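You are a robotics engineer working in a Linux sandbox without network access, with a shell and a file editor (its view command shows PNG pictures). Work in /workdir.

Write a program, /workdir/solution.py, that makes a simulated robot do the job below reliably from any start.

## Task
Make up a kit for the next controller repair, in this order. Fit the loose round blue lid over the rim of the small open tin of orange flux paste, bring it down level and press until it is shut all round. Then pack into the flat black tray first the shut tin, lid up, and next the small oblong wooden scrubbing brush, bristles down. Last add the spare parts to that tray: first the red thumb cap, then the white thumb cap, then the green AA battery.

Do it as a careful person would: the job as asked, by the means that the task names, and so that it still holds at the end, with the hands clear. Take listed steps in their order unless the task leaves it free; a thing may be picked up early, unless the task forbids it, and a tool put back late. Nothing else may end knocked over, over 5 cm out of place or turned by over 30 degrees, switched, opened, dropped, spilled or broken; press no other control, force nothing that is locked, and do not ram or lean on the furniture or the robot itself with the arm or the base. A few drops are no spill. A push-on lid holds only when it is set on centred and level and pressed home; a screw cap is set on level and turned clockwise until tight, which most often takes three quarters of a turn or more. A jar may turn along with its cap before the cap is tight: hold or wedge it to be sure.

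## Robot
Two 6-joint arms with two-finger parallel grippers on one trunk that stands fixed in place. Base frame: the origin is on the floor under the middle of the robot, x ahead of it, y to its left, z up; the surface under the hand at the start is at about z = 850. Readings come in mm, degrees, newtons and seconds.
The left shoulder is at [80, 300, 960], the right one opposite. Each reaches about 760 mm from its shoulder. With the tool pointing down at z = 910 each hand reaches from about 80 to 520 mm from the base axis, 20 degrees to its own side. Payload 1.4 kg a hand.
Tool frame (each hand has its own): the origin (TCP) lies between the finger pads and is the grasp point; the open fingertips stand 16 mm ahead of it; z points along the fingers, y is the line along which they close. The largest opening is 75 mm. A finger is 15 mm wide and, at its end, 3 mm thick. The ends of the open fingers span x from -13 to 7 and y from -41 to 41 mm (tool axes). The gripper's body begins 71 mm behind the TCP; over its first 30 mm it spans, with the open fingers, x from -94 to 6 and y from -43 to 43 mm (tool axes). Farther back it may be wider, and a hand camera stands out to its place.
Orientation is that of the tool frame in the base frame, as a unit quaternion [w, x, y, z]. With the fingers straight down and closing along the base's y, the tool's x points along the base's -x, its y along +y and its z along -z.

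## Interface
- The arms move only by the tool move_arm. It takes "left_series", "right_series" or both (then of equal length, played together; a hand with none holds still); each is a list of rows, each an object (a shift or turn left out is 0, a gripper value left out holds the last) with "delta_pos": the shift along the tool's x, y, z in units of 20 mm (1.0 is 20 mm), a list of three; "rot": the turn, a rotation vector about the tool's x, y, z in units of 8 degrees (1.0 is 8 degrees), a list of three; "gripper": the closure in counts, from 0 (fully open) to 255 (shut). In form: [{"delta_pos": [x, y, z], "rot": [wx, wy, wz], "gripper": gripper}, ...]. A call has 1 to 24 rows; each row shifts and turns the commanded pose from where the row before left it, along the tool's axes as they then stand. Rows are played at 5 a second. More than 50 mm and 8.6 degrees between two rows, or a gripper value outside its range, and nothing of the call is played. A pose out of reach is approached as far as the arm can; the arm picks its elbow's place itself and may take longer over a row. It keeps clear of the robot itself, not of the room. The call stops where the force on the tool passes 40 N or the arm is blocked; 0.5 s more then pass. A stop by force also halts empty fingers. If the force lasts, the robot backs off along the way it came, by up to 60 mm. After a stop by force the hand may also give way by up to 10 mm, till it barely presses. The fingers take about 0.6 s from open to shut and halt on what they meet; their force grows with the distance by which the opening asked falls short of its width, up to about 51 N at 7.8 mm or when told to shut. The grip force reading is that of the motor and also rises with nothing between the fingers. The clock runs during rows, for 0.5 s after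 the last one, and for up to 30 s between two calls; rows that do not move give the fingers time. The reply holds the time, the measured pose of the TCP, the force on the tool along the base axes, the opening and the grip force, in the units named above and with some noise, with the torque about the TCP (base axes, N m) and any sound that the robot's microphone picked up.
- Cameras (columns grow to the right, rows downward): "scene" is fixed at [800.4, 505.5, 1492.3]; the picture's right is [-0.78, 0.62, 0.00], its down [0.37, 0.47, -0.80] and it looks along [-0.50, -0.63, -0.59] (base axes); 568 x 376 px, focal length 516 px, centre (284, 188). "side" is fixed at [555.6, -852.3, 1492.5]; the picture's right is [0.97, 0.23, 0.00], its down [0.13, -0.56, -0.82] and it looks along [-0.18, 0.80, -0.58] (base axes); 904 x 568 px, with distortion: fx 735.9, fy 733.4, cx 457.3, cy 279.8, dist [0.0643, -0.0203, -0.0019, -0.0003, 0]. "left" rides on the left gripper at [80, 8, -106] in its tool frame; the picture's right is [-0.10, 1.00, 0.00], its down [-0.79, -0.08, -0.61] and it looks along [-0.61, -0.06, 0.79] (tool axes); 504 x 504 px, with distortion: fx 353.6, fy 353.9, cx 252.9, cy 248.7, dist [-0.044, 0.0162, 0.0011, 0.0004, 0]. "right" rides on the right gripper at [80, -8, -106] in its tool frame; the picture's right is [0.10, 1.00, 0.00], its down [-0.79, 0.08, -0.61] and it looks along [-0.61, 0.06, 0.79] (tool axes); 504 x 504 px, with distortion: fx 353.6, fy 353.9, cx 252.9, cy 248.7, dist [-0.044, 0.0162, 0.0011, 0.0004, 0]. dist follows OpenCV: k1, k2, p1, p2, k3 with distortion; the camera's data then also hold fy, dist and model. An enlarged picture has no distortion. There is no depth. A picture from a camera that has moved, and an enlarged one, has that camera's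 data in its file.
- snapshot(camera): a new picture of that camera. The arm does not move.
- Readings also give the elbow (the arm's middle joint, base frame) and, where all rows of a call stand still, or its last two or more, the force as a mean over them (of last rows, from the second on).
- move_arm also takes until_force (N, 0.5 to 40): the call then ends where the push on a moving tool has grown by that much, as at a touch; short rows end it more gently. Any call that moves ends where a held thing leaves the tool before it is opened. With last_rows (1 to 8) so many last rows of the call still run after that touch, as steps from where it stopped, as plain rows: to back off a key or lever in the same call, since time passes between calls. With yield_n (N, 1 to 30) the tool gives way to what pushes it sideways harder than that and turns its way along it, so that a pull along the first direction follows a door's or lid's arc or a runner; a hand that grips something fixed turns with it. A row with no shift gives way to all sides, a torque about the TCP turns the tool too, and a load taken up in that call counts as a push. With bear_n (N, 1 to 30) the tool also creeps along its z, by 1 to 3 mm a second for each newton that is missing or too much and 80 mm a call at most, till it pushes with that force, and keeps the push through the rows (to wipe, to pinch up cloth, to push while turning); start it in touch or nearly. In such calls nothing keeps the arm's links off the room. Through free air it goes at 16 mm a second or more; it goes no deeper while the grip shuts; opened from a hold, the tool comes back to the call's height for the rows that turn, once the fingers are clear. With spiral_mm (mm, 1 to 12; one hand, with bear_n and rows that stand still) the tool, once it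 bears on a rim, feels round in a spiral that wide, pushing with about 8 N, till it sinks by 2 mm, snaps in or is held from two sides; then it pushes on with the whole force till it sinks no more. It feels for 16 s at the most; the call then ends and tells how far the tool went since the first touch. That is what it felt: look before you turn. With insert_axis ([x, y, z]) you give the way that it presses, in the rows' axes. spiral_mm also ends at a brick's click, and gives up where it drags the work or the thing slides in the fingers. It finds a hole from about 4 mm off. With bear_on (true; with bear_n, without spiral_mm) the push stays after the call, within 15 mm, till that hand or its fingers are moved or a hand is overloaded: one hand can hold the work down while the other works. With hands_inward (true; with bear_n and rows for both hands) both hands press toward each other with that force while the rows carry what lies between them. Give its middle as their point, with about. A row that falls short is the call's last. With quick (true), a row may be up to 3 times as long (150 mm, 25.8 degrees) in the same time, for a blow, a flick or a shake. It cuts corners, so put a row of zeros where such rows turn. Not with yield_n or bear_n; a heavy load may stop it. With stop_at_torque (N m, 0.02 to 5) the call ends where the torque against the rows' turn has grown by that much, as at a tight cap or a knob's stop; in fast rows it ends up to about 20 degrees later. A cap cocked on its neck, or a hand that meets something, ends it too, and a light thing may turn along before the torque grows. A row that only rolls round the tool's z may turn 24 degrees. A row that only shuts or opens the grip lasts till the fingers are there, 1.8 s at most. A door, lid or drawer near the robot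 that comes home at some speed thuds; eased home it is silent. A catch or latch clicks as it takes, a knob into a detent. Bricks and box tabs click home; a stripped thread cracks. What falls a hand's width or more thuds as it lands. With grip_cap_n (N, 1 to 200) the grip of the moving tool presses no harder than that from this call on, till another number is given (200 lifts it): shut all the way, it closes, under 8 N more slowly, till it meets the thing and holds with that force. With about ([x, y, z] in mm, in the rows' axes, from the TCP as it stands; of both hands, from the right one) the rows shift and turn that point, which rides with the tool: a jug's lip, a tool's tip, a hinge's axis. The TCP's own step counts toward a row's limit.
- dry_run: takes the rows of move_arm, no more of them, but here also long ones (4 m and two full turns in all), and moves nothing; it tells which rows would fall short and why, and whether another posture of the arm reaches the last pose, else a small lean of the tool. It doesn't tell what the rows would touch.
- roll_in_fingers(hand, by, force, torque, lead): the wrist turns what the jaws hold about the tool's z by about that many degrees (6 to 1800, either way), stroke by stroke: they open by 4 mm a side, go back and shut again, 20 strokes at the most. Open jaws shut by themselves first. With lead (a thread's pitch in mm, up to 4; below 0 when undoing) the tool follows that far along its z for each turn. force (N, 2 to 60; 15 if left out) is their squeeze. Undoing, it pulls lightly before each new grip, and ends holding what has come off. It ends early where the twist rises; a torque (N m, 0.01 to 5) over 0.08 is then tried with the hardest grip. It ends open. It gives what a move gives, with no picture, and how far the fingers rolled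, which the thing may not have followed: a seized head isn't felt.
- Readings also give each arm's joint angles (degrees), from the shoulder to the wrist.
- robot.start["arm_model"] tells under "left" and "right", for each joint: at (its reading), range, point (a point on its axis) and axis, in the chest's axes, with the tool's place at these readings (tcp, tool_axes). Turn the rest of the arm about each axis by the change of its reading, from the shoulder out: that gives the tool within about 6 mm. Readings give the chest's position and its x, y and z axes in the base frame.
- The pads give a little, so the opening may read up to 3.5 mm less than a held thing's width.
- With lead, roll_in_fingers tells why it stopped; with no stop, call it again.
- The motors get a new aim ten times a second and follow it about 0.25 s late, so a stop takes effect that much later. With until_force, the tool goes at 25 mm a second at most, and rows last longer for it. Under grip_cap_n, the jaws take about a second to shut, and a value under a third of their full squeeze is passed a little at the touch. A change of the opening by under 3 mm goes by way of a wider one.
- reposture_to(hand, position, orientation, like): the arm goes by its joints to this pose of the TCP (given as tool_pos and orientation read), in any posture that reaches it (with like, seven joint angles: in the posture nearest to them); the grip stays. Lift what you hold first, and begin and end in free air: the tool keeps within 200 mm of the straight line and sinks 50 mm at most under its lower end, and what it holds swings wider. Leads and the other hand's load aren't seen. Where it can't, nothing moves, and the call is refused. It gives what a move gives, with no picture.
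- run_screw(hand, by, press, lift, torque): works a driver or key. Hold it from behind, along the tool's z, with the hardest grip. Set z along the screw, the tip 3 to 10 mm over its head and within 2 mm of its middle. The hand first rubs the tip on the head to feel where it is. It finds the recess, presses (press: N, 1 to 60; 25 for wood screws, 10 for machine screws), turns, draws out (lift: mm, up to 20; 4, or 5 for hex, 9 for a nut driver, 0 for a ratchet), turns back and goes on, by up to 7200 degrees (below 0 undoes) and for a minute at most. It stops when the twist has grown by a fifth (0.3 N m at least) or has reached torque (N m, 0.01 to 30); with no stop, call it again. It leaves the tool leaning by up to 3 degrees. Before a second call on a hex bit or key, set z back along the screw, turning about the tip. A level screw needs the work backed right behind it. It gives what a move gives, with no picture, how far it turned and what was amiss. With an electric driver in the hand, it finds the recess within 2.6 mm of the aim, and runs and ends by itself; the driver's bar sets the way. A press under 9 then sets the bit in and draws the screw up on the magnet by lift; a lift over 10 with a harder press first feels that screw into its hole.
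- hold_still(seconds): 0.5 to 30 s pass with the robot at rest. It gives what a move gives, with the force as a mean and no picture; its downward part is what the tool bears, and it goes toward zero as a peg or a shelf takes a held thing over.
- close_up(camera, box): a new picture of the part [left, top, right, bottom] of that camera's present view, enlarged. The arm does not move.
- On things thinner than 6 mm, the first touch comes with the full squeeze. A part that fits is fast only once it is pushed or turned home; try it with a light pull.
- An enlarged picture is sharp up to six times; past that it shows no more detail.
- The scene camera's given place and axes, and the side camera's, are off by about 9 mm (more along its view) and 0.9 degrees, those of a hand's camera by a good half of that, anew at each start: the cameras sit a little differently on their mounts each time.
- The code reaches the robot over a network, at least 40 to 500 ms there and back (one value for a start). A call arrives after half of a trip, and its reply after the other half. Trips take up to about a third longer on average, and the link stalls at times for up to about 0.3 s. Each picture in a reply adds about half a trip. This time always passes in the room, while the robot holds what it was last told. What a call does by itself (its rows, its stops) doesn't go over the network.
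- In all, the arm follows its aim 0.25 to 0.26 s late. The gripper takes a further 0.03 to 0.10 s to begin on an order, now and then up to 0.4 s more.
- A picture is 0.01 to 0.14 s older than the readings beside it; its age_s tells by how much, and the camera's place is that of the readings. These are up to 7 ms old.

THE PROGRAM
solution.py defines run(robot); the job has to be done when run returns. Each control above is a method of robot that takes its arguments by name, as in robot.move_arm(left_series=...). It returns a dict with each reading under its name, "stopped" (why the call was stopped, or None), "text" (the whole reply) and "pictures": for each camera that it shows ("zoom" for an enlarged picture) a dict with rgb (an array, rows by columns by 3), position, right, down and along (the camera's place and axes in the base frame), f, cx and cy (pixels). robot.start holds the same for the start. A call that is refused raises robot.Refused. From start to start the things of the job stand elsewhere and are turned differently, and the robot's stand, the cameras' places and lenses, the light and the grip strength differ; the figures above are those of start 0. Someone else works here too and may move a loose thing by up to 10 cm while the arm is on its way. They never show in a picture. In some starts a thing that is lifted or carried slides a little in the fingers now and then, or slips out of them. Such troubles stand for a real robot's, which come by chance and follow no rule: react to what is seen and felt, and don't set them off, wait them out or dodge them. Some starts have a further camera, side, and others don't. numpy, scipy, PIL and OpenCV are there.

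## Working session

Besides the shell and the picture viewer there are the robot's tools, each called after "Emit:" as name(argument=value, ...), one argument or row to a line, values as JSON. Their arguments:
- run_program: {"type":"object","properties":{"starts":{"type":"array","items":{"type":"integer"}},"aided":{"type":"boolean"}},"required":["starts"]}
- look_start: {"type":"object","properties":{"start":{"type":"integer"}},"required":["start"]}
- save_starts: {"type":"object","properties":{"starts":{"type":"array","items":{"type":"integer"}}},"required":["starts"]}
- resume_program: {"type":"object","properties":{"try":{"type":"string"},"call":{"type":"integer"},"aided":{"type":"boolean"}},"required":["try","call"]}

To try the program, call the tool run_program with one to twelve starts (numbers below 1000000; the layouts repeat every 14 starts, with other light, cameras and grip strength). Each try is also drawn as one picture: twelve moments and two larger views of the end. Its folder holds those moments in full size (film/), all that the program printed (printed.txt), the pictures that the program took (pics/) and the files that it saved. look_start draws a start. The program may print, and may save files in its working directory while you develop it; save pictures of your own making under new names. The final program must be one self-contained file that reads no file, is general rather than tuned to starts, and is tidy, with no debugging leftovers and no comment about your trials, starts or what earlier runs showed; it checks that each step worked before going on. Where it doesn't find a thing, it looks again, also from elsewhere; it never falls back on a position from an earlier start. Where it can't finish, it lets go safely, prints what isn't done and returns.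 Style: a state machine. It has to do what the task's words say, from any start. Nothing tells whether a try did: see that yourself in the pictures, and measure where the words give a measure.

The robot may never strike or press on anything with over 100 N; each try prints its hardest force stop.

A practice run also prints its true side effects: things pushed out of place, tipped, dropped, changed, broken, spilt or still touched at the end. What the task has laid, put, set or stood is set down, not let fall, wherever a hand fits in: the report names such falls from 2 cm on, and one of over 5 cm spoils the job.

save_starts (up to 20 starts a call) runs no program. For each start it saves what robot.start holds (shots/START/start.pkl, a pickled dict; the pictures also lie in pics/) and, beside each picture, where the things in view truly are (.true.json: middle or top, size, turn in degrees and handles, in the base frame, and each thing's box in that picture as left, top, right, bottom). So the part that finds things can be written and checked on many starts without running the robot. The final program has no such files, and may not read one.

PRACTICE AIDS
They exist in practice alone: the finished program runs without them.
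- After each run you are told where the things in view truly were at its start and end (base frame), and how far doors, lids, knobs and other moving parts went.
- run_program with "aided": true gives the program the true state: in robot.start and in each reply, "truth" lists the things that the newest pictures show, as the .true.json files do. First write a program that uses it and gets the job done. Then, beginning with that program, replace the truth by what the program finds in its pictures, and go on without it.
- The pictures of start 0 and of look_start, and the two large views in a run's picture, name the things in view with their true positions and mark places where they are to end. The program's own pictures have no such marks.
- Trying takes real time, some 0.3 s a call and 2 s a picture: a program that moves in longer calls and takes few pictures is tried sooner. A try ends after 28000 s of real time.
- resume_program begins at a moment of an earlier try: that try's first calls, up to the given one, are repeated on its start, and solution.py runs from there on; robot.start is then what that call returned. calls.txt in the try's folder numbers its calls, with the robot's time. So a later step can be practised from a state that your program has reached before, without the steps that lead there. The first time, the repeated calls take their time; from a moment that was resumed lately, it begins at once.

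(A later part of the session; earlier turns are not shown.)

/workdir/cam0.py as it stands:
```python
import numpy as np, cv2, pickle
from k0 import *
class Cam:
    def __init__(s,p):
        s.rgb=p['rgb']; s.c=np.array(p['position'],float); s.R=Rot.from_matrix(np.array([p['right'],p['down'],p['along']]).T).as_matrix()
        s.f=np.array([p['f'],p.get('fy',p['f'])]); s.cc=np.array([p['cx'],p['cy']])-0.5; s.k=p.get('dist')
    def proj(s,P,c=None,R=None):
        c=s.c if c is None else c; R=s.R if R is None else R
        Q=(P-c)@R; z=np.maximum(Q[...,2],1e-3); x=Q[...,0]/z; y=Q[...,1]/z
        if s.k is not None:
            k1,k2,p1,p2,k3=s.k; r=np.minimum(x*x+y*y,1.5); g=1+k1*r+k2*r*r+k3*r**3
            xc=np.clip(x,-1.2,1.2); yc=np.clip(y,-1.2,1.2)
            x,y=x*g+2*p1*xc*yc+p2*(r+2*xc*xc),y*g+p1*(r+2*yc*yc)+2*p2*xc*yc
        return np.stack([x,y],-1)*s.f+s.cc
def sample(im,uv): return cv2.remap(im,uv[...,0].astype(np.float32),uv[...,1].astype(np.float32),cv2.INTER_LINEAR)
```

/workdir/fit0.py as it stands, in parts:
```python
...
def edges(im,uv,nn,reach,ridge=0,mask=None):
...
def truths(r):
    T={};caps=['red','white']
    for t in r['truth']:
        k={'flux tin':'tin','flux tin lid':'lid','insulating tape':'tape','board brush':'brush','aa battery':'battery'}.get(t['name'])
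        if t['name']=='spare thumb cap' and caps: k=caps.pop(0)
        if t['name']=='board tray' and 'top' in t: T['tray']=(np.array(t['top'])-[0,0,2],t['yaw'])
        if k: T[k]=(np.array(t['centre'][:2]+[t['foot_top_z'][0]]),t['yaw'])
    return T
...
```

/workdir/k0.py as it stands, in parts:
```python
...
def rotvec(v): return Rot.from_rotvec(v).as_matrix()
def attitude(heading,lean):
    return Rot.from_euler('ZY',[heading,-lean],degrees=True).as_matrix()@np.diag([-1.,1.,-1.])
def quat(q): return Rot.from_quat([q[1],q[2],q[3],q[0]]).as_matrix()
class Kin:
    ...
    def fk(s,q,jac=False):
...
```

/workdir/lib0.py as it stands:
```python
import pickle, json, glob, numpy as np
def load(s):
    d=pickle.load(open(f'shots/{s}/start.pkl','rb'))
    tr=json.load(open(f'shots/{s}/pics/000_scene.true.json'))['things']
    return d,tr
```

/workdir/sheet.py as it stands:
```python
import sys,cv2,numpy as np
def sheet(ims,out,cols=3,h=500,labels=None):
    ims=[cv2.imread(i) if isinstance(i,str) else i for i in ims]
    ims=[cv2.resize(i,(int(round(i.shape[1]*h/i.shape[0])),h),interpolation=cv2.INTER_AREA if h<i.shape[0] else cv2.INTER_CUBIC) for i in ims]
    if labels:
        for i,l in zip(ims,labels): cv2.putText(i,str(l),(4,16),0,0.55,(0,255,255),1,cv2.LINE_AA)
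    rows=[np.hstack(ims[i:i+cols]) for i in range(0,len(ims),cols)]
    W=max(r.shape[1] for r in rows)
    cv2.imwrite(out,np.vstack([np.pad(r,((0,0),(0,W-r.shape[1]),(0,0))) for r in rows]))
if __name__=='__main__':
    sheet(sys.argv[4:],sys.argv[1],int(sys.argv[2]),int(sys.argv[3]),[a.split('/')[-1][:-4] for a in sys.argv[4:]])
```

```bash
cd /workdir; export OMP_NUM_THREADS=1; cat > t9.py <<'E'
from fit0 import *
np.set_printoptions(suppress=True,linewidth=200,precision=2,floatmode='fixed',sign=' ')
for st,h in((13,'right'),(3,'left')):
    L=pickle.load(open(f'runs/003_start{st}/log.pkl','rb')); r=L[0][2]; K=Kin(r,h)
    p=np.array(r[h+'_tool_pos']); R=attitude(0,0); q=K.at
    for n,k,r in L:
        if h+'_series' in k:
            for row in k[h+'_series']:
                pp,RR=p,R
                p=p+R@np.array(row['delta_pos'])*20; R=R@rotvec(np.radians(np.array(row['rot'])*8))
            qm=np.array(r[h+'_joint angles'])[[0,1,3,4,5,6]]; J=K.fk(qm,True)[2]
            pm=np.array(r[h+'_tool_pos']);Rm=quat(r[h+'_orientation'])
            e=np.degrees(np.linalg.solve(J,np.r_[p-pm,Rot.from_matrix(R@Rm.T).as_rotvec()])); d=np.degrees(np.linalg.solve(J,np.r_[p-pp,Rot.from_matrix(R@RR.T).as_rotvec()]))
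            print(' '.join('%5.1f'%x for x in p-pm),'| e',' '.join('%5.2f'%x for x in e),'| step',' '.join('%5.1f'%x for x in d))
    print()
E
python3 t9.py
```

```text
  1.6  -2.6   6.5 | e -0.42  0.29 -2.03  1.41 -0.69 -0.65 | step  -0.0  -0.1  -5.2   5.3   0.0  -0.0
  3.7  -0.3   4.5 | e -0.58  0.48 -1.60  0.91 -1.06 -0.17 | step   3.6   1.6  -1.7  -1.8   0.5   1.6
 -1.5  -2.2   8.9 | e -0.46 -1.41 -0.45  1.05 -0.67  0.05 | step   6.2  -1.0   0.3   1.0   6.2   9.4
  0.9   0.4   1.6 | e -0.32  0.76 -1.63  1.42 -1.15 -0.46 | step  -2.8   5.9  -8.3   3.7  -1.2  -2.8
 -1.1   0.6   2.8 | e -0.26  0.09 -0.69  0.94 -0.91 -0.13 | step   2.7   1.0  -0.7   3.9  -0.8   7.9
 -1.1  -1.2   6.2 | e -0.85 -0.79 -0.36  0.91 -1.53 -0.51 | step  -1.6  -1.7   2.3  -1.1  -4.1  -6.9
  1.0  -0.7   6.1 | e -0.82 -0.21 -0.94  1.04 -1.60 -0.49 | step  -0.0   0.6  -0.7   0.0  -0.0  -0.0
 -0.8  -0.7   6.7 | e -0.83 -0.71 -0.52  1.03 -1.68 -0.61 | step   0.0  -0.7   0.7  -0.0   0.0   0.0
 -1.1   0.8   6.6 | e -0.47 -0.84 -0.36  0.79 -1.33 -0.04 | step   0.6  -0.0   0.0  -0.2   0.3   0.5
 -1.4  -0.6   6.6 | e -0.77 -0.76 -0.49  1.13 -1.58 -0.45 | step  -0.6   0.0  -0.0   0.2  -0.3  -0.5
 -1.0  -1.2   9.4 | e -0.89 -0.84 -1.08  1.84 -1.63 -0.55 | step  -0.0  -0.2  -0.5   0.7  -0.0  -0.0
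 -1.1  -1.1   6.4 | e -0.83 -0.82 -0.35  0.89 -1.51 -0.38 | step   0.0   0.2   0.5  -0.7   0.0   0.0
  0.2  -1.1   4.8 | e -0.56  0.33 -1.62  1.76 -0.83 -0.01 | step   0.5   1.7  -3.2   3.7   3.2   6.1
 -0.5   1.9   3.8 | e -0.29  0.05 -0.91  0.97 -1.37 -0.13 | step   0.6   5.9  -6.1   4.9  -1.9   2.7
  0.8   2.6   5.0 | e -0.23  0.20 -1.38  0.89 -1.38 -0.30 | step   1.1   1.2  -2.1   0.0  -1.6  -5.4
 -3.3  -1.5   5.9 | e -0.63 -0.88 -0.20  1.16 -0.99 -0.94 | step  -3.7  -0.8   1.1   1.4   0.1  -6.0
  0.1  -1.0   2.2 | e -0.69  0.86 -1.95  1.79 -1.63 -0.84 | step  -0.4   7.0 -11.7   4.0  -1.7  -1.5
 -0.2  -0.4   1.8 | e -0.62  0.78 -1.72  1.62 -1.62 -0.77 | step   0.0   1.0  -1.6   0.7   0.0   0.0
 -0.9  -0.1   6.0 | e -0.55 -0.11 -1.15  1.36 -1.55 -0.79 | step  -0.0  -1.0   1.6  -0.6  -0.0  -0.0
 -0.7   0.1   6.3 | e -0.45 -0.21 -1.04  1.18 -1.32 -0.52 | step   0.4  -0.0   0.1  -0.1   0.1   0.4
 -0.7  -0.7   6.0 | e -0.53 -0.06 -1.25  1.38 -1.27 -0.72 | step  -0.4   0.0  -0.1   0.1  -0.1  -0.4
  0.5  -0.7   8.3 | e -0.54  0.07 -1.96  1.74 -1.31 -0.86 | step  -0.0   0.1  -0.9   0.8  -0.0  -0.0
 -1.0  -0.8   5.0 | e -0.58 -0.09 -0.96  1.20 -1.38 -0.77 | step   0.0  -0.1   0.9  -0.8   0.0   0.0
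 -1.0  -0.0   7.6 | e -0.22 -1.10 -0.24  0.67 -0.56  0.02 | step   1.8  -1.1   1.8   0.0   2.9   8.2
 -0.1  -2.4   3.2 | e -0.75 -0.12 -0.53  0.75 -1.37 -0.50 | step  -0.2   2.4  -4.3   1.8  -2.5  -5.8
  0.6  -2.0   3.9 | e -0.33 -0.02 -0.85  0.90 -0.21 -0.56 | step   4.0   2.3  -4.0   5.8   0.6  -1.0
 -1.1   0.9   3.3 | e -0.35 -0.36 -0.23  0.58 -1.33 -0.72 | step  -4.3   0.9   0.3  -1.9  -1.7  -3.6
 -1.3  -2.4  10.1 | e -0.50 -1.09 -0.66  1.17 -0.46 -0.32 | step  -0.2  -0.1  -0.0   1.3   0.6   6.6
  0.0   0.3   5.6 | e -0.14 -0.45 -0.64  0.60 -0.41 -0.21 | step   4.8   2.2  -3.1   2.1   2.8   4.9
  1.3  -2.0   2.1 | e -0.83  1.17 -1.78  1.38 -1.44 -0.95 | step  -4.7   3.7  -4.2   1.3  -0.7  -4.3

  1.6   1.8   5.9 | e -0.59 -0.15 -1.22  0.90 -0.57 -0.02 | step  -0.0  -0.2  -5.1   5.2   0.0  -0.0
  2.1  -0.4  -1.5 | e -0.37  1.47 -1.95  1.23 -1.04 -0.21 | step   0.5   3.4  -5.5   2.9  -2.7  -6.0
  2.9  -0.3   4.8 | e -0.52  0.41 -1.65  1.16 -0.57  0.59 | step   3.7   1.1  -1.5   2.3   4.3   8.7
  3.4  -0.2   1.5 | e -0.54  1.10 -2.07  1.49 -0.56  0.36 | step   0.4   1.1  -1.8   2.0   2.6   6.0
  1.8   1.9  -0.6 | e -0.56  1.40 -2.35  1.69 -0.80  0.30 | step  -1.6   5.7  -9.4   7.2  -2.3  -8.9
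  1.6   5.7   6.1 | e -1.02 -0.52 -0.52  0.66 -0.49  0.46 | step  -1.0  -5.2   5.6  -3.0   1.6   5.4
  4.1   3.9   6.4 | e -0.92  0.03 -1.25  0.71 -0.60  0.45 | step  -0.1   0.6  -0.8   0.2  -0.1  -0.1
  1.2   3.9   5.9 | e -0.75 -0.51 -0.48  0.53 -0.41  0.56 | step   0.1  -0.6   0.8  -0.2   0.1   0.1
  1.6   3.8   5.3 | e -0.85 -0.25 -0.74  0.75 -0.71  0.29 | step  -0.4  -0.2   0.2   0.1  -0.2  -0.4
  2.0   1.8   5.5 | e -0.58 -0.05 -1.01  0.74 -0.57  0.54 | step   0.4   0.2  -0.2  -0.1   0.2   0.4
  3.2   2.0   8.7 | e -0.63 -0.30 -1.26  0.74 -0.52  0.62 | step  -0.0  -0.1  -0.6   0.7  -0.0  -0.0
  3.2   2.4   5.8 | e -0.64 -0.18 -0.80  0.27 -0.36  0.71 | step   0.0   0.1   0.6  -0.7   0.0   0.0
  3.4   0.5   1.9 | e -0.49  1.12 -2.10  1.50 -0.29  0.18 | step   1.5   2.7  -4.2   5.9   1.2   8.7
  1.5   4.7  -3.1 | e -1.00  1.41 -1.79  1.32 -1.15 -0.31 | step  -3.5   8.4 -14.7   8.0  -3.2  -8.9
  0.2   0.2  -2.6 | e -0.33  1.20 -1.66  1.08 -1.04  0.10 | step   0.5   3.9  -5.9   1.8  -3.2  -5.0
  3.8  -1.3  10.5 | e -0.39 -0.06 -2.21  1.40 -0.25  0.39 | step   2.2   0.4  -1.5   5.9   2.0   9.6
  5.7   1.4  -0.1 | e -0.93  1.55 -2.49  1.46 -0.91 -0.15 | step  -3.2   4.4  -4.2   0.1  -1.8  -1.4
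  5.1   1.3  -1.1 | e -0.94  1.66 -2.49  1.57 -1.07 -0.00 | step  -0.2   0.6  -0.9   0.2  -0.1  -0.2
  2.3   1.7  -1.2 | e -0.75  1.07 -1.56  1.29 -1.02  0.18 | step   0.2  -0.6   0.8  -0.2   0.1   0.2
  3.0   2.1   0.8 | e -0.82  0.52 -1.07  0.73 -0.96  0.02 | step  -0.3  -0.5   0.7  -0.4  -0.1  -0.3
  3.4  -0.1   1.4 | e -0.58  1.03 -2.01  1.34 -0.80  0.38 | step   0.3   0.5  -0.7   0.4   0.1   0.3
  3.6  -0.6   2.2 | e -0.57  1.04 -2.20  1.42 -0.89  0.27 | step  -0.0  -0.0  -0.7   0.7  -0.0  -0.0
  2.7   0.2  -0.7 | e -0.62  1.03 -1.57  1.06 -0.96  0.40 | step   0.0   0.0   0.7  -0.7   0.0   0.0
  0.9   5.1  -5.3 | e -0.73  4.06 -7.21  4.94 -0.83  0.06 | step  -0.2  12.3 -23.6  11.0  -2.9  -6.0
 -3.6   4.8   6.2 | e -0.74 -0.55 -0.46  1.58 -0.81 -0.11 | step  -2.9  -0.8   1.1   2.1   0.3  -1.1
  1.5   2.5   8.1 | e -0.53 -1.05 -0.02  0.06 -0.38  0.30 | step   3.3  -1.9   4.0  -6.1   2.1   6.1
 -0.3   1.1   5.0 | e -0.61 -0.00 -1.05  1.30 -0.85 -0.08 | step  -1.1  -1.7   1.0   3.2  -2.2  -8.1
  2.7   0.5  -2.6 | e -0.32  1.40 -1.75  0.80 -0.50  1.11 | step  -0.6   6.1  -8.6   1.0   0.2   2.9
  1.2   1.2  -2.8 | e -0.34  1.80 -2.69  1.84 -0.41  0.39 | step   0.4   3.5  -7.0   6.1   2.0   6.6
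 -2.8  -2.0   1.8 | e -0.21 -0.04 -0.37  1.20 -0.31  0.22 | step  -5.3   0.6  -0.6   0.7  -0.6  -4.2
```

```bash
cd /workdir; export OMP_NUM_THREADS=1; cat > t10.py <<'E'
from fit0 import *
from sheet import sheet
ims=[]
L2=pickle.load(open('runs/002_start0/log.pkl','rb'))
L=pickle.load(open('runs/004_start11/log.pkl','rb'))
V=np.array([(6.3,18.0,-37.1),(6.2,7.56,-11.7),(6.1,2.82,15.4),(6.1,0,15.4),(-4.7,0,15.3),(-17.9,0,1.0),(-35.2,1.1,-19)])
for pic,r,h in [(L2[4][2]['pictures']['zoom'],L2[0][2],'left')]+[(L[i][2]['pictures']['zoom'],L[i][2],h) for i,h in((7,'right'),(60,'left'),(96,'left'))]:
    c=Cam(pic); p=np.array(r[h+'_tool_pos']); R=quat(r[h+'_orientation']); im=c.rgb[...,::-1].copy(); s=1 if h=='left' else -1
    for sy in(1,-1): cv2.polylines(im,[np.round(c.proj(((V+[0,37.5,0])*[1,sy,1])@R.T+p)).astype(np.int32)],False,(0,255,0),1)
    for P in([80,8*s,-106],[80+6,8*s,-106-8],[80+12,9*s,-106-16],[80+18,9*s,-106-24],[-44,0,-71],[-44,0,-166]): cv2.circle(im,tuple(np.round(c.proj(p+R@P)).astype(int).tolist()),2,(0,0,255),-1)
    ims.append(im)
sheet(ims,'v/a.png',2,500)
for st in(7,11):
    L=pickle.load(open(f'runs/004_start{st}/log.pkl','rb')); T=truths(L[0][2])
    for i,(n,k,r) in enumerate(L):
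        for a,b in truths(r).items():
            if a in T and np.linalg.norm(T[a][0]-b[0])>3: print(st,i,n,a,T[a],b,r['t'],[(x[2]['t'],x[2]['left_tool_pos'],x[2]['right_tool_pos']) for x in L[i-3:i+1]])
            T[a]=b
E
python3 t10.py
```

```text
7 74 move_arm battery (array([466., 100., 850.]), -146.0) (array([416.,  16., 847.]), -146.0) 66.5 [(64.6, [468.4, 186.0, 901.5], [300.4, -481.5, 961.6]), (64.6, [468.4, 186.0, 901.5], [300.4, -481.5, 961.6]), (64.6, [468.4, 186.0, 901.5], [300.4, -481.5, 961.6]), (66.5, [390.9, 111.2, 906.5], [300.4, -481.5, 961.6])]
11 55 move_arm brush (array([ 582., -185.,  850.]), -32.0) (array([ 522., -215.,  850.]), 9.0) 46.2 [(42.6, [398.6, 296.6, 953.4], [567.2, -188.9, 903.9]), (42.6, [398.6, 296.6, 953.4], [567.2, -188.9, 903.9]), (42.6, [398.6, 296.6, 953.4], [567.2, -188.9, 903.9]), (46.2, [398.7, 296.6, 953.5], [302.0, -480.9, 954.8])]
```

View /workdir/v/a.png

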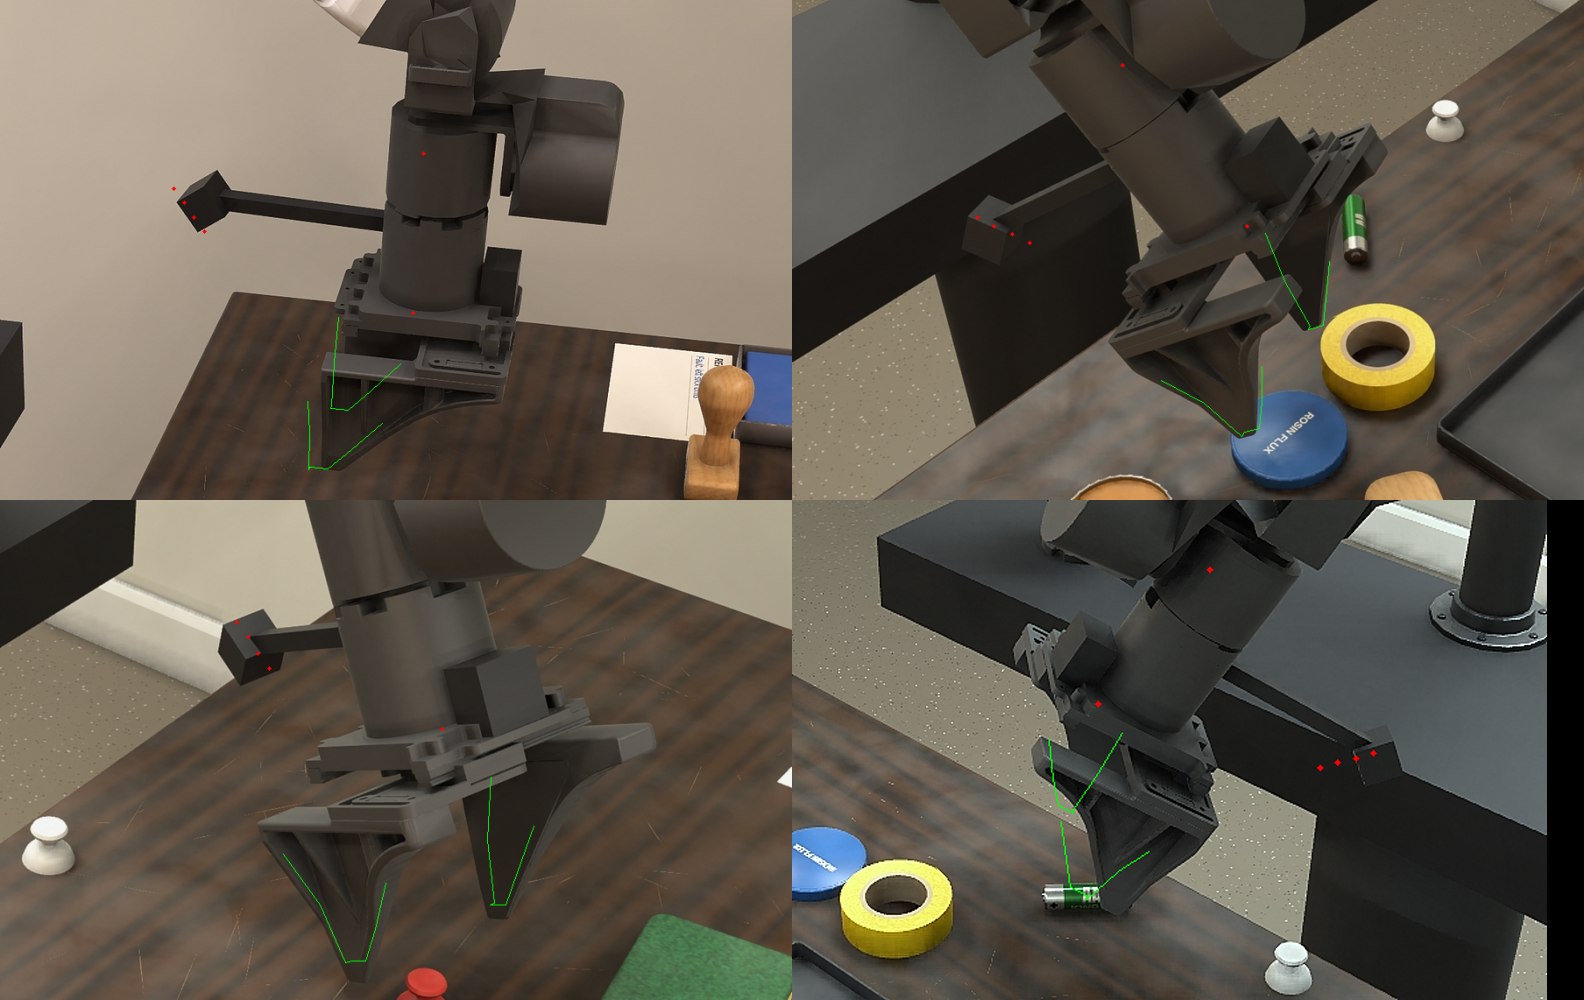

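```bash
mkdir -p /workdir/src; cd /workdir; cat > src/a_geometry.py <<'E'
"""Make up the repair kit: shut the flux tin, then pack tin, brush, thumb caps and battery.

Lengths are in mm and angles in degrees; heights are counted from the bench top.
A pose is a 4 x 4 matrix. A stance says where a hand is: x and y of the point between the
fingertips, the height of the tips, and the hand's heading, outward lean and sideways roll.
"""
from collections import Counter
from dataclasses import dataclass
from enum import Enum, auto

import cv2
import numpy as np
from numpy.linalg import inv, norm
from scipy.spatial.transform import Rotation

# ---------------------------------------------------------------------------- geometry

UP = np.array([0.0, 0.0, 1.0])
X, Y, Z, HEADING, LEAN, ROLL = range(6)


def spin(vector):
    return cv2.Rodrigues(np.radians(np.asarray(vector, float)))[0]


def frame(position, axes=np.eye(3)):
    pose = np.eye(4)
    pose[:3, :3], pose[:3, 3] = axes, position
    return pose


def level_frame(x, y, z, yaw=0.0):
    return frame([x, y, z], spin(UP * yaw))


def carry(pose, points):
    """Points given in the frame of a pose (or of each of several poses), in the outer frame."""
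    return np.asarray(points, float) @ np.swapaxes(pose[..., :3, :3], -1, -2) + (
        pose[:3, 3] if pose.ndim == 2 else pose[:, None, :3, 3])


def nudge(pose, twist):
    """The pose shifted by twist[:3] and turned about its own origin by twist[3:]."""
    return frame(pose[:3, 3] + twist[:3], spin(twist[3:]) @ pose[:3, :3])


def twist_between(start, goal):
    turn = Rotation.from_matrix(goal[:3, :3] @ start[:3, :3].T).as_rotvec(degrees=True)
    return np.r_[goal[:3, 3] - start[:3, 3], turn]


def unit(vectors):
    return vectors / np.maximum(norm(vectors, axis=-1, keepdims=True), 1e-9)


def bearing(vectors):
    return np.degrees(np.arctan2(vectors[..., 1], vectors[..., 0]))


def toward(angles):
    return np.stack([np.cos(np.radians(angles)), np.sin(np.radians(angles))], -1)


def wrap(angles, period=360.0):
    return (angles + period / 2) % period - period / 2


def yaw_of(pose):
    return bearing(pose[:3, 0])


def tilt_of(pose):
    return np.degrees(np.arccos(np.clip(pose[2, 2], -1, 1)))


def apart(first, second):
    return norm(first[:2, 3] - second[:2, 3])


def grid(*axes):
    return np.stack(np.meshgrid(*axes, indexing="ij"), -1).reshape(-1, len(axes)).astype(float)


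def lathe(profile, steps=64):
    """Points on a body of revolution about z, from (radius, height) pairs."""
    ring = toward(np.arange(steps) * 360 / steps)
    return np.vstack([np.c_[radius * ring, np.full(steps, height)] for radius, height in profile])


def rounded_block(length, width, corner, profile):
    """Points on a block with round corners, from (inset, height) pairs."""
    points = lathe([(corner - inset, height) for inset, height in profile], 32) @ spin(UP * 180 / 32)
    points[:, :2] += np.sign(points[:, :2]) * [length / 2 - corner, width / 2 - corner]
    return points


E
cat > src/b_things.py <<'E'
# ---------------------------------------------------------------------------- the things


@dataclass(frozen=True, eq=False)
class Thing:
    name: str
    size: tuple           # length, width and height
    parts: tuple          # convex point sets that make up the coloured outline
    blobs: tuple          # (RGB weights, thresholds) that cut it out of a picture
    colour: tuple         # bounds on log(R / G), log(B / G) and the brightest channel
    edge: tuple = None    # RGB weights in which its outline is sharp, if it is
    ridge: bool = False   # the outline is a thin bright line instead of a step
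    grip_width: float = 0.0
    grip_height: float = 0.0   # of the fingertips over its foot

    @property
    def oblong(self):
        return self.size[0] > self.size[1]

    @property
    def points(self):
        return np.vstack(self.parts)


CAP_PARTS = (lathe([(12.3, 0), (11.35, 3), (9.6, 6), (7.5, 9), (5, 11)], 32),
             lathe([(8.6, 17.05), (7.85, 18.7)], 32))
SLEEVE = lathe([(7.1, -19.5), (7.1, 19.5)], 24)[:, ::-1] + 7.1 * UP
WARM_BLOBS = (((1, 0, 0), (110, 140, 170, 200, 230)), ((1, 0, -1), (60, 85, 110, 150)))

LID = Thing("blue lid", (62, 62, 8), (lathe([(31, 0), (31, 6.9), (30.1, 7.95)]),),
            (((-1, 0, 1), (0, 15, 35, 60)),), ((-1.6, -0.1), (0.1, 1.1), (50, 256)),
            edge=(-1, 0, 1), grip_width=62, grip_height=1.0)
TIN = Thing("open tin", (55, 55, 18), (lathe([(27, 17.8)]),),
            WARM_BLOBS, ((0.03, 0.95), (-2.6, -0.03), (120, 256)), edge=(0, 0, 1), ridge=True)
SHUT_TIN = Thing("shut tin", (62, 62, 20), (LID.parts[0] + 12 * UP,), LID.blobs, LID.colour,
                 edge=LID.edge, grip_width=62, grip_height=6.0)
BRUSH = Thing("brush", (95, 36, 34),
              (rounded_block(95, 36, 12.2, [(0.4, 16.6), (0, 18.2), (0, 30.2), (1.4, 32.9), (4.5, 34)]),),
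              WARM_BLOBS, ((0.05, 0.6), (-0.85, -0.15), (120, 256)),
              edge=(1, 0.3, -0.6), grip_width=36, grip_height=16.0)
RED_CAP = Thing("red thumb cap", (25, 25, 19), CAP_PARTS,
                (((1, -2, 1), (30, 50, 75, 100)),), ((0.55, 2.2), (-0.5, 0.3), (80, 256)),
                edge=(1, -1, 0), grip_width=17, grip_height=8.0)
WHITE_CAP = Thing("white thumb cap", (25, 25, 19), CAP_PARTS,
                  (((0, 0.5, 0.5), (95, 115, 135, 160, 185, 210)),), ((-0.15, 0.25), (-0.3, 0.15), (130, 256)),
                  edge=(0, 0.5, 0.5), grip_width=17, grip_height=8.0)
BATTERY = Thing("battery", (60, 14.2, 14.2), (SLEEVE[SLEEVE[:, 2] > 3],),
                (((-0.7, 1, -0.3), (5, 10, 18)),), ((-1.6, -0.1), (-2.0, -0.15), (25, 256)),
                grip_width=14.2, grip_height=2.0)
TAPE = Thing("tape roll", (62, 62, 19), (lathe([(31, 0), (31, 19)]),),
             (((-0.3, 1.3, -1), (35, 55, 80, 110)),), ((-0.08, 0.33), (-3.0, -0.45), (120, 256)),
             edge=(0.5, 0.5, -1))
PACKING_ORDER = (SHUT_TIN, BRUSH, RED_CAP, WHITE_CAP, BATTERY)

TRAY_HALF = np.array([90.0, 95.0])
TRAY_WALL, TRAY_HEIGHT, TRAY_FLOOR = 3.0, 12.0, 2.0
WORK_AREA = np.array([[200.0, -620.0], [860.0, 420.0]])


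E
cat > src/c_vision.py <<'E'
# ---------------------------------------------------------------------------- seeing


def sample(image, pixels, outside=0.0):
    pixels = np.clip(pixels, -1e4, 1e4).astype(np.float32)
    values = cv2.remap(image, pixels.reshape(len(pixels), -1, 2), None, cv2.INTER_LINEAR,
                       borderValue=[outside] * 4)
    return values.reshape(pixels.shape[:-1] + image.shape[2:])


class View:
    """A picture, the pose of its camera, and the mask of what the fingers hide in it."""

    def __init__(self, picture, pose):
        self.rgb = picture["rgb"].astype(np.float32)
        self.pose = pose
        self.focal = np.array([picture["f"], picture.get("fy", picture["f"])])
        self.centre = np.array([picture["cx"], picture["cy"]]) - 0.5
        self.distortion = picture.get("dist")
        self.extent = np.array(self.rgb.shape[1::-1])
        self.hidden = np.ones(self.rgb.shape[:2], np.float32)
        self.hidden[3:-3, 3:-3] = 0

    def project(self, points):
        local = (points - self.pose[:3, 3]) @ self.pose[:3, :3]
        flat = local[..., :2] / np.maximum(local[..., 2:], 1.0)
        if self.distortion is not None:
            k1, k2, p1, p2, k3 = self.distortion
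            x, y = np.moveaxis(np.clip(flat, -1, 1), -1, 0)
            r = x * x + y * y
            flat = flat * (1 + r * (k1 + r * (k2 + r * k3)))[..., None] + np.stack(
                [2 * p1 * x * y + p2 * (r + 2 * x * x), 2 * p2 * x * y + p1 * (r + 2 * y * y)], -1)
        return flat * self.focal + self.centre

    def cast(self, pixel, height):
        """Roughly where the ray through a pixel comes down to a height."""
        ray = self.pose[:3, :3] @ np.r_[(pixel - self.centre) / self.focal, 1]
        return self.pose[:3, 3] + ray * (height - self.pose[2, 3]) / min(ray[2], -1e-3)

    def scale(self, point):
        """Pixels per mm at a point."""
        return self.focal[0] / max((point - self.pose[:3, 3]) @ self.pose[:3, 2], 20.0)

    def shows(self, pixels):
        return sample(self.hidden, pixels, 1.0) < 0.01

    def channel(self, weights):
        return cv2.GaussianBlur(self.rgb @ np.float32(weights), (0, 0), 0.7)

    def box_round(self, points, margin):
        pixels = self.project(points)
        margin = margin * self.scale(points.mean(0))
        box = np.clip([pixels.min(0) - margin, pixels.max(0) + margin], 0, self.extent).astype(int)
        return box.ravel().tolist() if (box[1] - box[0]).min() >= 12 else None


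@dataclass
class Sighting:
    pose: np.ndarray
    spread: np.ndarray    # covariance of the pose
    misfit: float         # under 1 where the match is good


def fit_pose(view, pose, points, normals, targets, prior, leeway, noise):
    """One robust step that brings model points onto target pixels along the given normals."""
    world = carry(pose, points)
    pixels = view.project(world)
    moves = [*np.eye(3), *(np.cross(np.radians(axis), world - pose[:3, 3]) for axis in np.eye(3))]
    slopes = np.stack([((view.project(world + 0.1 * move) - pixels) * normals).sum(1) * 10 for move in moves], 1)
    gaps = ((targets - pixels) * normals).sum(1)
    stiffness, pull = np.diag(np.asarray(leeway, float) ** -2), twist_between(pose, prior)
    step = np.zeros(6)
    for _ in range(5):
        left = gaps - slopes @ step
        width = max(noise, 1.5 * np.median(abs(left)))
        weighted = slopes.T * (12 / len(gaps) / noise ** 2 / (1 + (left / width) ** 2) ** 2)
        spread = inv(weighted @ slopes + stiffness)
        step = spread @ (weighted @ gaps + stiffness @ pull)
    return nudge(pose, step), spread, gaps - slopes @ step


def find_edges(image, pixels, normals, reach, ridge=0.0):
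    """The sharpest outward drop (or bright line) along each normal, and its strength."""
    lag = max(2, round(2 * ridge))
    steps = np.arange(-round(2 * reach) - lag, round(2 * reach) + lag + 1) / 2
    probes = pixels[:, None] + normals[:, None] * steps[:, None]
    sideways = (normals[:, ::-1] * [-1.5, 1.5])[:, None]
    profile = sum(sample(image, probes + side * sideways) for side in (-1, 0, 1)) / 3
    inner, middle, outer = profile[:, :-2 * lag], profile[:, lag:-lag], profile[:, 2 * lag:]
    response = middle - np.maximum(inner, outer) if ridge else inner - outer
    best = np.clip(response.argmax(1), 1, response.shape[1] - 2)
    before, peak, after = (response[np.arange(len(best)), best + k] for k in (-1, 0, 1))
    fraction = np.clip(0.5 * (before - after) / np.minimum(before - 2 * peak + after, -1e-6), -1, 1)
    return pixels + normals * (steps[lag + best] + fraction / 2)[:, None], peak


def outline(thing, view, pose, count=72):
    """Model points along the thing's silhouette, with their outward normals in the picture."""
    hulls = []
    for part in thing.parts:
        pixels = view.project(carry(pose, part)).astype(np.float32)
        order = cv2.convexHull(pixels, returnPoints=False)[:, 0]
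        order = np.r_[order, order[0]]
        hulls.append((part[order], pixels[order]))
    points, normals = [], []
    for corners, pixels in hulls:
        sides = np.diff(pixels, axis=0)
        run = np.r_[0, np.cumsum(norm(sides, axis=1) + 1e-4)]
        stops = (np.arange(count) + 0.5) * run[-1] / count
        along = np.stack([np.interp(stops, run, column) for column in corners.T], 1)
        free = [all(cv2.pointPolygonTest(other, tuple(pixel), True) < -0.02 * run[-1]
                    for _, other in hulls if other is not pixels)
                for pixel in view.project(carry(pose, along))]
        points.append(along[free])
        normals.append((unit(sides[np.searchsorted(run, stops) - 1])[:, ::-1] * [1, -1])[free])
    return np.vstack(points), np.vstack(normals)


def trace(thing, view, pose, prior, leeway):
    """Refine a pose on the thing's edges. The misfit grows with the share of them not found."""
    image, scale = view.channel(thing.edge), view.scale(pose[:3, 3])
    for reach in (3.5, 2.5, 1.5, 0.8, 0.5):
        points, normals = outline(thing, view, pose)
        pixels = view.project(carry(pose, points))
        targets, strength = find_edges(image, pixels, normals, max(2.0, reach * scale), 0.9 * scale * thing.ridge)
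        shown = view.shows(pixels) & view.shows(targets)
        found = shown & (strength > 4)
        if found.sum() < max(12, 0.25 * len(points)):
            return None
        pose, spread, left = fit_pose(view, pose, points[found], normals[found], targets[found],
                                      prior, leeway, max(0.6, 0.15 * reach * scale))
    matched = (abs(left) < max(1.0, 0.012 * thing.size[0] * scale)).sum()
    return Sighting(pose, spread, (1 - matched / shown.sum()) / 0.35)


def blobs_of(thing, view, foot):
    """Patches of about the thing's size and colour: their place, hull and how well they fill it."""
    points = thing.points
    middle = points[:, 2].mean()
    gap = view.scale(view.cast(view.extent / 2, foot)) * (0.8 if thing.edge else 4.0)
    kernel = cv2.getStructuringElement(cv2.MORPH_ELLIPSE, (2 * min(int(gap), 30) + 1,) * 2)
    for weights, thresholds in thing.blobs:
        image = view.channel(weights)
        for threshold in thresholds:
            mask = np.uint8(image > threshold)
            closed = cv2.morphologyEx(mask, cv2.MORPH_OPEN if thing.edge else cv2.MORPH_CLOSE, kernel)
            for contour in cv2.findContours(closed, cv2.RETR_LIST, cv2.CHAIN_APPROX_SIMPLE)[0]:
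                area = -cv2.contourArea(contour, True)
                if area < 10:
                    continue
                hull = cv2.convexHull(contour)[:, 0]
                place = view.cast((hull.min(0) + hull.max(0)) / 2, foot + middle) - middle * UP
                if (place[:2] < WORK_AREA[0]).any() or (place[:2] > WORK_AREA[1]).any():
                    continue
                expected = cv2.contourArea(cv2.convexHull(view.project(points + place).astype(np.float32)))
                if not 0.25 * expected < area < 2.2 * expected:
                    continue
                inside = cv2.drawContours(np.zeros_like(mask), [contour], 0, 1, -1) & mask
                r, g, b = np.median(view.rgb[inside > 0], axis=0) + 4
                tint = np.log(r / g), np.log(b / g), max(r, g, b) - 4
                if all(low <= value <= high for value, (low, high) in zip(tint, thing.colour)):
                    yield place, hull.astype(float), area / cv2.contourArea(hull)


def match_hull(thing, view, place, hull, fill, leeway):
    """Fit the thing's convex outline to that of a patch."""
    points, directions = thing.points, toward(np.arange(0, 360, 15.0))
    targets = hull[(hull @ directions.T).argmax(0)] + 0.5 * directions
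    shown = view.shows(targets)
    if shown.sum() < 9:
        return None
    yaw = 0.0
    if thing.oblong:
        def shape_gap(angle):
            reach = (view.project(carry(level_frame(*place, angle), points)) @ directions.T).max(0)
            gaps = reach - (targets * directions).sum(1)
            return norm(gaps[:12] + gaps[12:])
        yaw = min(range(0, 180, 10), key=shape_gap)
    pose = prior = level_frame(*place, yaw)
    noise = 0.4 + (0.02 if thing.edge else 0.04) * thing.size[0] * view.scale(place)
    for _ in range(3):
        extremes = points[(view.project(carry(pose, points)) @ directions.T).argmax(0)]
        pose, spread, left = fit_pose(view, pose, extremes[shown], directions[shown], targets[shown],
                                      prior, [99, 99, leeway, 0.3, 0.3, 30 if thing.oblong else 0.1], noise)
    misfit = np.sqrt(np.mean(left ** 2)) / noise / 2 + (1 - fill) + (1 - shown.mean()) / 2
    return Sighting(pose, spread, misfit)


def candidates(thing, view, foot=0.0, leeway=4.0):
    """Places in the picture where the thing may stand, the likeliest first."""
    matches = (match_hull(thing, view, *blob, leeway) for blob in blobs_of(thing, view, foot))
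    distinct = []
    for match in sorted(filter(None, matches), key=lambda match: match.misfit):
        if match.misfit < 1.5 and all(apart(match.pose, other.pose) > 12 for other in distinct):
            distinct.append(match)
    return distinct


def measure(thing, view, foot=0.0, leeway=(8.0, 4.0)):
    """The thing's pose in a close picture, free within a leeway in height and tilt, or None."""
    for match in candidates(thing, view, foot)[:3]:
        if thing.edge:
            prior = level_frame(*match.pose[:2, 3], foot, yaw_of(match.pose))
            freedom = [99, 99, leeway[0], leeway[1], leeway[1], 30 if thing.oblong else 0.1]
            match = trace(thing, view, match.pose, prior, freedom)
        if match and match.misfit < 1:
            return match
    return None


def find_tray(view, centre, span, yaws, step):
    """The best fit of four dark walls round a grey floor: its pose and the evidence for each wall."""
    logs = np.log(cv2.GaussianBlur(view.rgb, (0, 0), 0.6) + 6)
    image = np.dstack([logs.mean(2), logs[..., 0] - logs[..., 2], view.hidden])
    inner = int(span / step)
    outer = inner + int(TRAY_HALF.max() / step) + 1
    ticks = np.arange(-outer, outer + 1) * step
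    cells = grid(ticks, ticks, [0]).reshape(len(ticks), len(ticks), 3).astype(np.float32)
    best = (-np.inf, None, None)
    for yaw in yaws:
        origin = level_frame(*centre, 0, yaw)
        ground = carry(origin, cells)
        pixels = view.project(ground)
        walls = []
        for axis in (0, 1):
            slope = np.gradient(pixels, step, axis=axis)
            overhang = (ground - view.pose[:3, 3]) @ origin[:3, axis] * TRAY_HEIGHT / (view.pose[2, 3] - TRAY_HEIGHT)
            length = int(1.8 * TRAY_HALF[1 - axis] / step) | 1
            for side in (-1, 1):
                low, high = np.minimum(side * overhang, 0) - TRAY_WALL, np.maximum(side * overhang, 0)
                floor, wall, bench = (sample(image, pixels + slope * (side * offset)[..., None], 1.0)
                                      for offset in (low - 4, (low + high) / 2, high + 4))
                evidence = (np.clip((np.minimum(floor[..., 0], bench[..., 0] + 0.1) - wall[..., 0]) / 0.3, -0.5, 1)
                            + np.clip((bench[..., 1] - np.maximum(floor[..., 1], wall[..., 1])) / 0.12, -0.5, 1)) / 2
                evidence *= floor[..., 2] + bench[..., 2] < 0.01
                evidence = cv2.blur(evidence, (length, 1) if axis == 0 else (1, length))
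                evidence = np.roll(evidence, -side * round(TRAY_HALF[axis] / step), axis)
                walls.append(evidence[outer - inner:outer + inner + 1, outer - inner:outer + inner + 1])
        total = sum(walls)
        cell = np.unravel_index(total.argmax(), total.shape)
        if total[cell] > best[0]:
            shift = level_frame(*(np.array(cell) - inner) * step, 0)
            best = (total[cell], origin @ shift, np.array([wall[cell] for wall in walls]))
    return best[1:]


E
cat > dev.py <<'E'
import glob,pickle,os,sys
os.environ['OMP_NUM_THREADS']='1'
exec(compile(''.join(open(f).read() for f in sorted(glob.glob('/workdir/src/[a-y]_*.py'))),'prog','exec'))
np.set_printoptions(suppress=True,linewidth=200,precision=1)
from sheet import sheet
from lib0 import load
def picpose(p): return frame(p['position']-850*UP,Rotation.from_matrix(np.array([p['right'],p['down'],p['along']]).T).as_matrix())
def truths(tr):
    T={};caps=[RED_CAP,WHITE_CAP]
    for t in tr:
        k={'flux tin':TIN,'flux tin lid':LID,'insulating tape':TAPE,'board brush':BRUSH,'aa battery':BATTERY}.get(t['name'])
        if t['name']=='spare thumb cap' and caps: k=caps.pop(0)
        if t['name']=='board tray' and 'top' in t: T['tray']=level_frame(*t['top'][:2],0,t['yaw'])
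        if k: T[k]=level_frame(*t['centre'][:2],t['foot_top_z'][0]-850,t['yaw'])
    return T
E
cat > e1.py <<'E'
from dev import *
import time
starts=sorted(int(s) for s in os.listdir('shots'))
for s in starts[int(sys.argv[1]):int(sys.argv[2])]:
    d,tr=load(s); T=truths(tr)
    sp=[t for t in tr if t['name']=='sponge'][0]['centre']; T[LID]=level_frame(sp[0]-180,sp[1]-330,0); T[TAPE]=level_frame(sp[0]-180,sp[1]-260,0)
    for cam in('scene','side'):
        if cam not in d['pictures']: print(s,'no',cam); continue
        v=View(d['pictures'][cam],picpose(d['pictures'][cam])); out=f'{s:2} {cam:5}'; t0=time.time()
        for th in(LID,TAPE,TIN,BRUSH,RED_CAP,WHITE_CAP,BATTERY):
            C=candidates(th,v); ok=[i for i,c in enumerate(C) if apart(c.pose,T[th])<45]; oth=[c.misfit for i,c in enumerate(C) if i not in ok]
            out+=' | '+(f'{ok[0] or " "} {C[ok[0]].misfit:.2f}' if ok else 'MISS  ')+(f'/{oth[0]:.2f}' if oth else '     ')
        t1=time.time(); p,w=find_tray(v,[580,-40],200,range(0,180,3),2.5)
        print(out,(p-T['tray'])[:2,3],round(wrap(yaw_of(p)-yaw_of(T['tray']),180)),w,f'{t1-t0:.1f} {time.time()-t1:.1f}')
E
time python3 e1.py 0 20
```

```text
 0 scene |   0.39/1.12 |   0.23      |   0.16/0.45 |   0.30/1.35 |   0.28      |   0.38      |   0.33      [-15.  15.] 0 [1.  0.5 0.6 0.9] 0.2 0.9
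 0 side  |   0.13      |   0.23      |   0.15/1.03 |   0.15      |   0.59      |   0.53      |   0.21      [ 7.5 -2.5] 0 [0.9 1.  0.6 0.8] 0.3 1.0
 1 scene |   0.22      |   0.25      |   0.11/0.86 |   0.19/1.31 |   0.66      |   0.57      |   0.22      [ 7.5 25. ] 0 [0.9 1.  0.7 0.7] 0.2 0.9
 1 side  |   0.36      |   0.25      |   0.17/0.77 |   0.15/1.31 |   0.23      |   0.33      |   0.26      [12.5 -2.5] 0 [1.  1.  0.5 0.9] 0.4 1.1
 2 scene |   0.16      |   0.34      |   0.16/0.74 |   0.25/1.22 |   0.45/1.42 |   1.16      |   0.22      [ 0.  32.5] 0 [0.8 0.8 0.5 0.9] 0.2 1.0
 2 side  |   0.37      |   0.18      |   0.12/0.39 |   0.20/1.22 |   0.33      | MISS  /1.50 |   0.24      [2.5 5. ] 0 [1.  0.3 0.7 1. ] 0.4 1.1
 3 scene |   0.19      |   0.18      |   0.16/0.54 |   0.21/1.49 |   0.31      |   0.32/0.97 |   0.20      [ 7.5 15. ] 0 [0.7 0.5 0.5 0.6] 0.2 1.0
 3 side  |   0.21      |   0.22      |   0.22/0.84 |   0.85      |   0.29      |   0.32      |   0.19      [10.  -7.5] 0 [0.4 0.9 0.7 0.5] 0.3 1.0
 4 scene |   0.15      |   0.28      |   0.14/0.73 |   0.17/0.68 |   0.37/0.90 |   0.36      |   0.21      [ 0. 20.] 0 [0.7 0.9 0.9 0.5] 0.2 0.9
 4 side  |   0.19      |   0.25      |   0.11/0.85 |   0.15/1.34 |   0.39/1.47 |   0.35      |   0.16      [-7.5  5. ] 0 [1.  0.7 0.9 0.6] 0.5 1.0
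 5 scene |   0.28/0.97 |   0.39      |   0.16/0.25 |   0.27/0.82 |   0.33/1.04 |   0.40/1.32 |   0.29      [ -7.5 -37. ] -2 [0.4 0.7 0.3 1. ] 0.2 0.9
 5 side  |   0.36      |   0.24      |   0.18/0.90 |   0.24      |   0.24      |   0.39      |   0.20      [-7.5  3. ] -2 [0.9 0.7 1.  0.6] 0.4 1.0
 6 scene |   0.20      |   0.29      |   0.20/0.56 |   0.20/0.87 |   0.30      |   0.38      |   0.25      [-12. -23.] -1 [0.9 0.9 0.1 1. ] 0.2 0.8
 6 side  | MISS        |   0.74      |   0.13/1.07 |   0.18/0.61 |   0.31/0.93 |   0.32      |   0.21      [ 20.5 -13. ] -1 [0.9 0.8 0.6 0.9] 0.3 0.9
 7 scene |   0.22      |   0.28      |   0.15/0.89 |   0.13/0.76 |   0.33      |   0.46/1.26 |   0.28      [2.5 0. ] 0 [1.  0.4 0.4 0.8] 0.2 0.8
 7 side  |   0.19      |   0.33      |   0.64/0.69 |   0.08/0.44 |   0.28      |   0.30      |   0.16      [-2.5 10. ] 0 [0.5 0.9 0.4 1. ] 0.4 1.0
 8 scene |   0.14      |   0.22      |   0.19/0.69 |   0.17/0.41 |   0.36      |   0.28/0.90 |   0.26      [5.  7.5] 0 [0.5 0.8 0.4 0.8] 0.3 0.9
 8 side  |   0.21      |   0.25      |   0.20/0.83 |   0.21/1.36 |   0.12      |   0.45      |   0.18      [ 5.  -7.5] 0 [1.  0.6 0.3 0.9] 0.3 1.1
 9 scene |   0.33      |   0.25      |   0.14/0.90 |   0.14/1.29 |   0.21      |   0.43/1.06 |   0.49      [-3.7 12.4] 2 [1.  0.9 0.5 0.8] 0.2 1.1
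 9 side  |   0.17      |   0.21      |   0.12/0.83 |   0.15/1.22 |   0.37/1.40 |   0.44      |   0.19      [-9.6  4.2] -1 [0.8 1.  0.8 0.1] 0.4 1.0
10 scene |   0.42      |   0.37      |   0.13/0.75 |   0.15/1.39 |   0.48      |   0.43      |   0.23      [13.   1.7] 1 [0.4 1.  0.8 0.5] 0.2 0.9
10 side  |   0.46      |   0.85      |   0.25/1.07 |   0.41/1.42 |   0.49      |   1.06      |   0.33      [ 3.4 -6.7] 1 [1. 1. 1. 1.] 0.4 0.9
11 scene |   0.35      |   0.24      |   0.16/1.08 |   0.28      |   0.27      |   0.42      |   0.18      [-2.5  5. ] 0 [1.  0.7 0.6 0.9] 0.1 0.9
11 side  |   0.14      |   0.28      | 1 0.49/0.48 |   0.12/1.28 |   0.43/1.44 |   0.72      |   0.25      [ 5.  -2.5] 0 [0.5 1.  0.8 1. ] 0.3 0.9
12 scene |   0.17      |   0.23      |   0.18/0.43 |   0.39/1.12 |   0.40      |   0.32      |   0.19      [ 9.1 -2.5] -1 [0.5 0.9 0.1 1. ] 0.1 0.9
12 side  |   0.40      |   0.20      |   0.13/0.76 |   0.23/1.42 |   0.19      |   0.28      | MISS        [12.7 10.8] 2 [1.  0.8 0.5 1. ] 0.3 1.0
13 scene |   0.17      |   0.31      |   0.20/0.60 |   0.15/1.36 |   0.32      |   0.49/1.10 |   0.21      [ -5.  -17.5] 0 [0.8 0.4 0.7 0.6] 0.2 0.9
13 side  |   0.16      |   0.19      |   0.13/0.53 |   0.13/0.50 |   0.36/1.37 |   0.40      |   0.23      [-20.   -7.5] 0 [0.2 0.9 0.8 0.7] 0.4 0.9
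14 scene |   0.18      |   0.29      |   0.17/0.87 |   0.12/0.54 |   0.38/0.80 |   0.30/0.96 |   0.19      [0. 0.] 0 [0.8 0.9 0.9 0.5] 0.2 0.9
14 side  |   0.20      |   0.19      |   0.18/1.03 |   0.16      |   0.29      |   0.53      |   0.20      [-10.   0.] 0 [1.  0.8 0.4 0.9] 0.4 1.1
15 scene |   0.15      |   0.28      |   0.14/0.90 |   0.13/0.56 |   0.39/1.08 |   0.37/1.17 |   0.22      [-20.   12.5] 0 [1.  1.  1.  0.4] 0.2 1.0
15 side  |   0.29      |   0.25      |   0.21/0.77 |   0.16/1.14 |   0.24      |   0.24      |   0.23      [ 7.5 -2.5] 0 [1.  0.9 0.4 0.9] 0.4 1.2
16 scene |   0.33      |   0.26      |   0.16/1.24 |   0.17/1.29 |   0.28      |   0.43      |   0.18      [ 0.  -7.5] 0 [1.  0.5 0.3 0.8] 0.1 1.0
16 side  |   0.12      |   0.22      |   0.10/0.82 |   0.09      |   0.43      |   0.41      |   0.20      [-2.5  7.5] 0 [0.9 0.9 0.5 0.9] 0.3 1.1
17 scene |   0.29      |   0.23      |   0.32/0.57 |   0.48      |   0.32      |   0.40/1.09 |   0.24      [ -5.  -17.5] 0 [0.6 0.9 0.6 0.8] 0.2 0.9
17 side  |   0.30      |   0.22      |   0.14/0.91 |   1.13      |   0.25      |   0.37      |   0.17      [-5.  5.] 0 [1.  0.8 0.9 0.4] 0.4 1.1
18 scene |   0.20      |   0.23      |   0.17/0.77 |   0.11/1.30 |   0.50      |   0.44/1.11 |   0.20      [-7.5 -5. ] 0 [0.9 0.9 0.8 0.5] 0.2 0.9
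18 side  |   0.26      |   0.19      |   0.25/1.04 |   0.14/1.31 |   0.27      |   0.26/1.49 |   0.13      [-2.5 12.5] 0 [1.  0.8 0.9 0.7] 0.4 1.0
19 scene |   0.19      |   0.28      |   0.14/0.66 |   0.16/0.86 |   0.29      |   0.28/1.19 |   0.18      [ 12.5 -14.5] -2 [0.9 1.  0.6 0.9] 0.2 0.7
19 side  |   0.27      |   0.22      |   0.17/0.73 |   0.11/0.99 |   0.38      |   0.30      |   0.19      [-12.5  11.5] 1 [0.9 0.9 1.  0.8] 0.3 0.8
real	0m49.784s
user	0m49.342s
sys	0m0.575s
```

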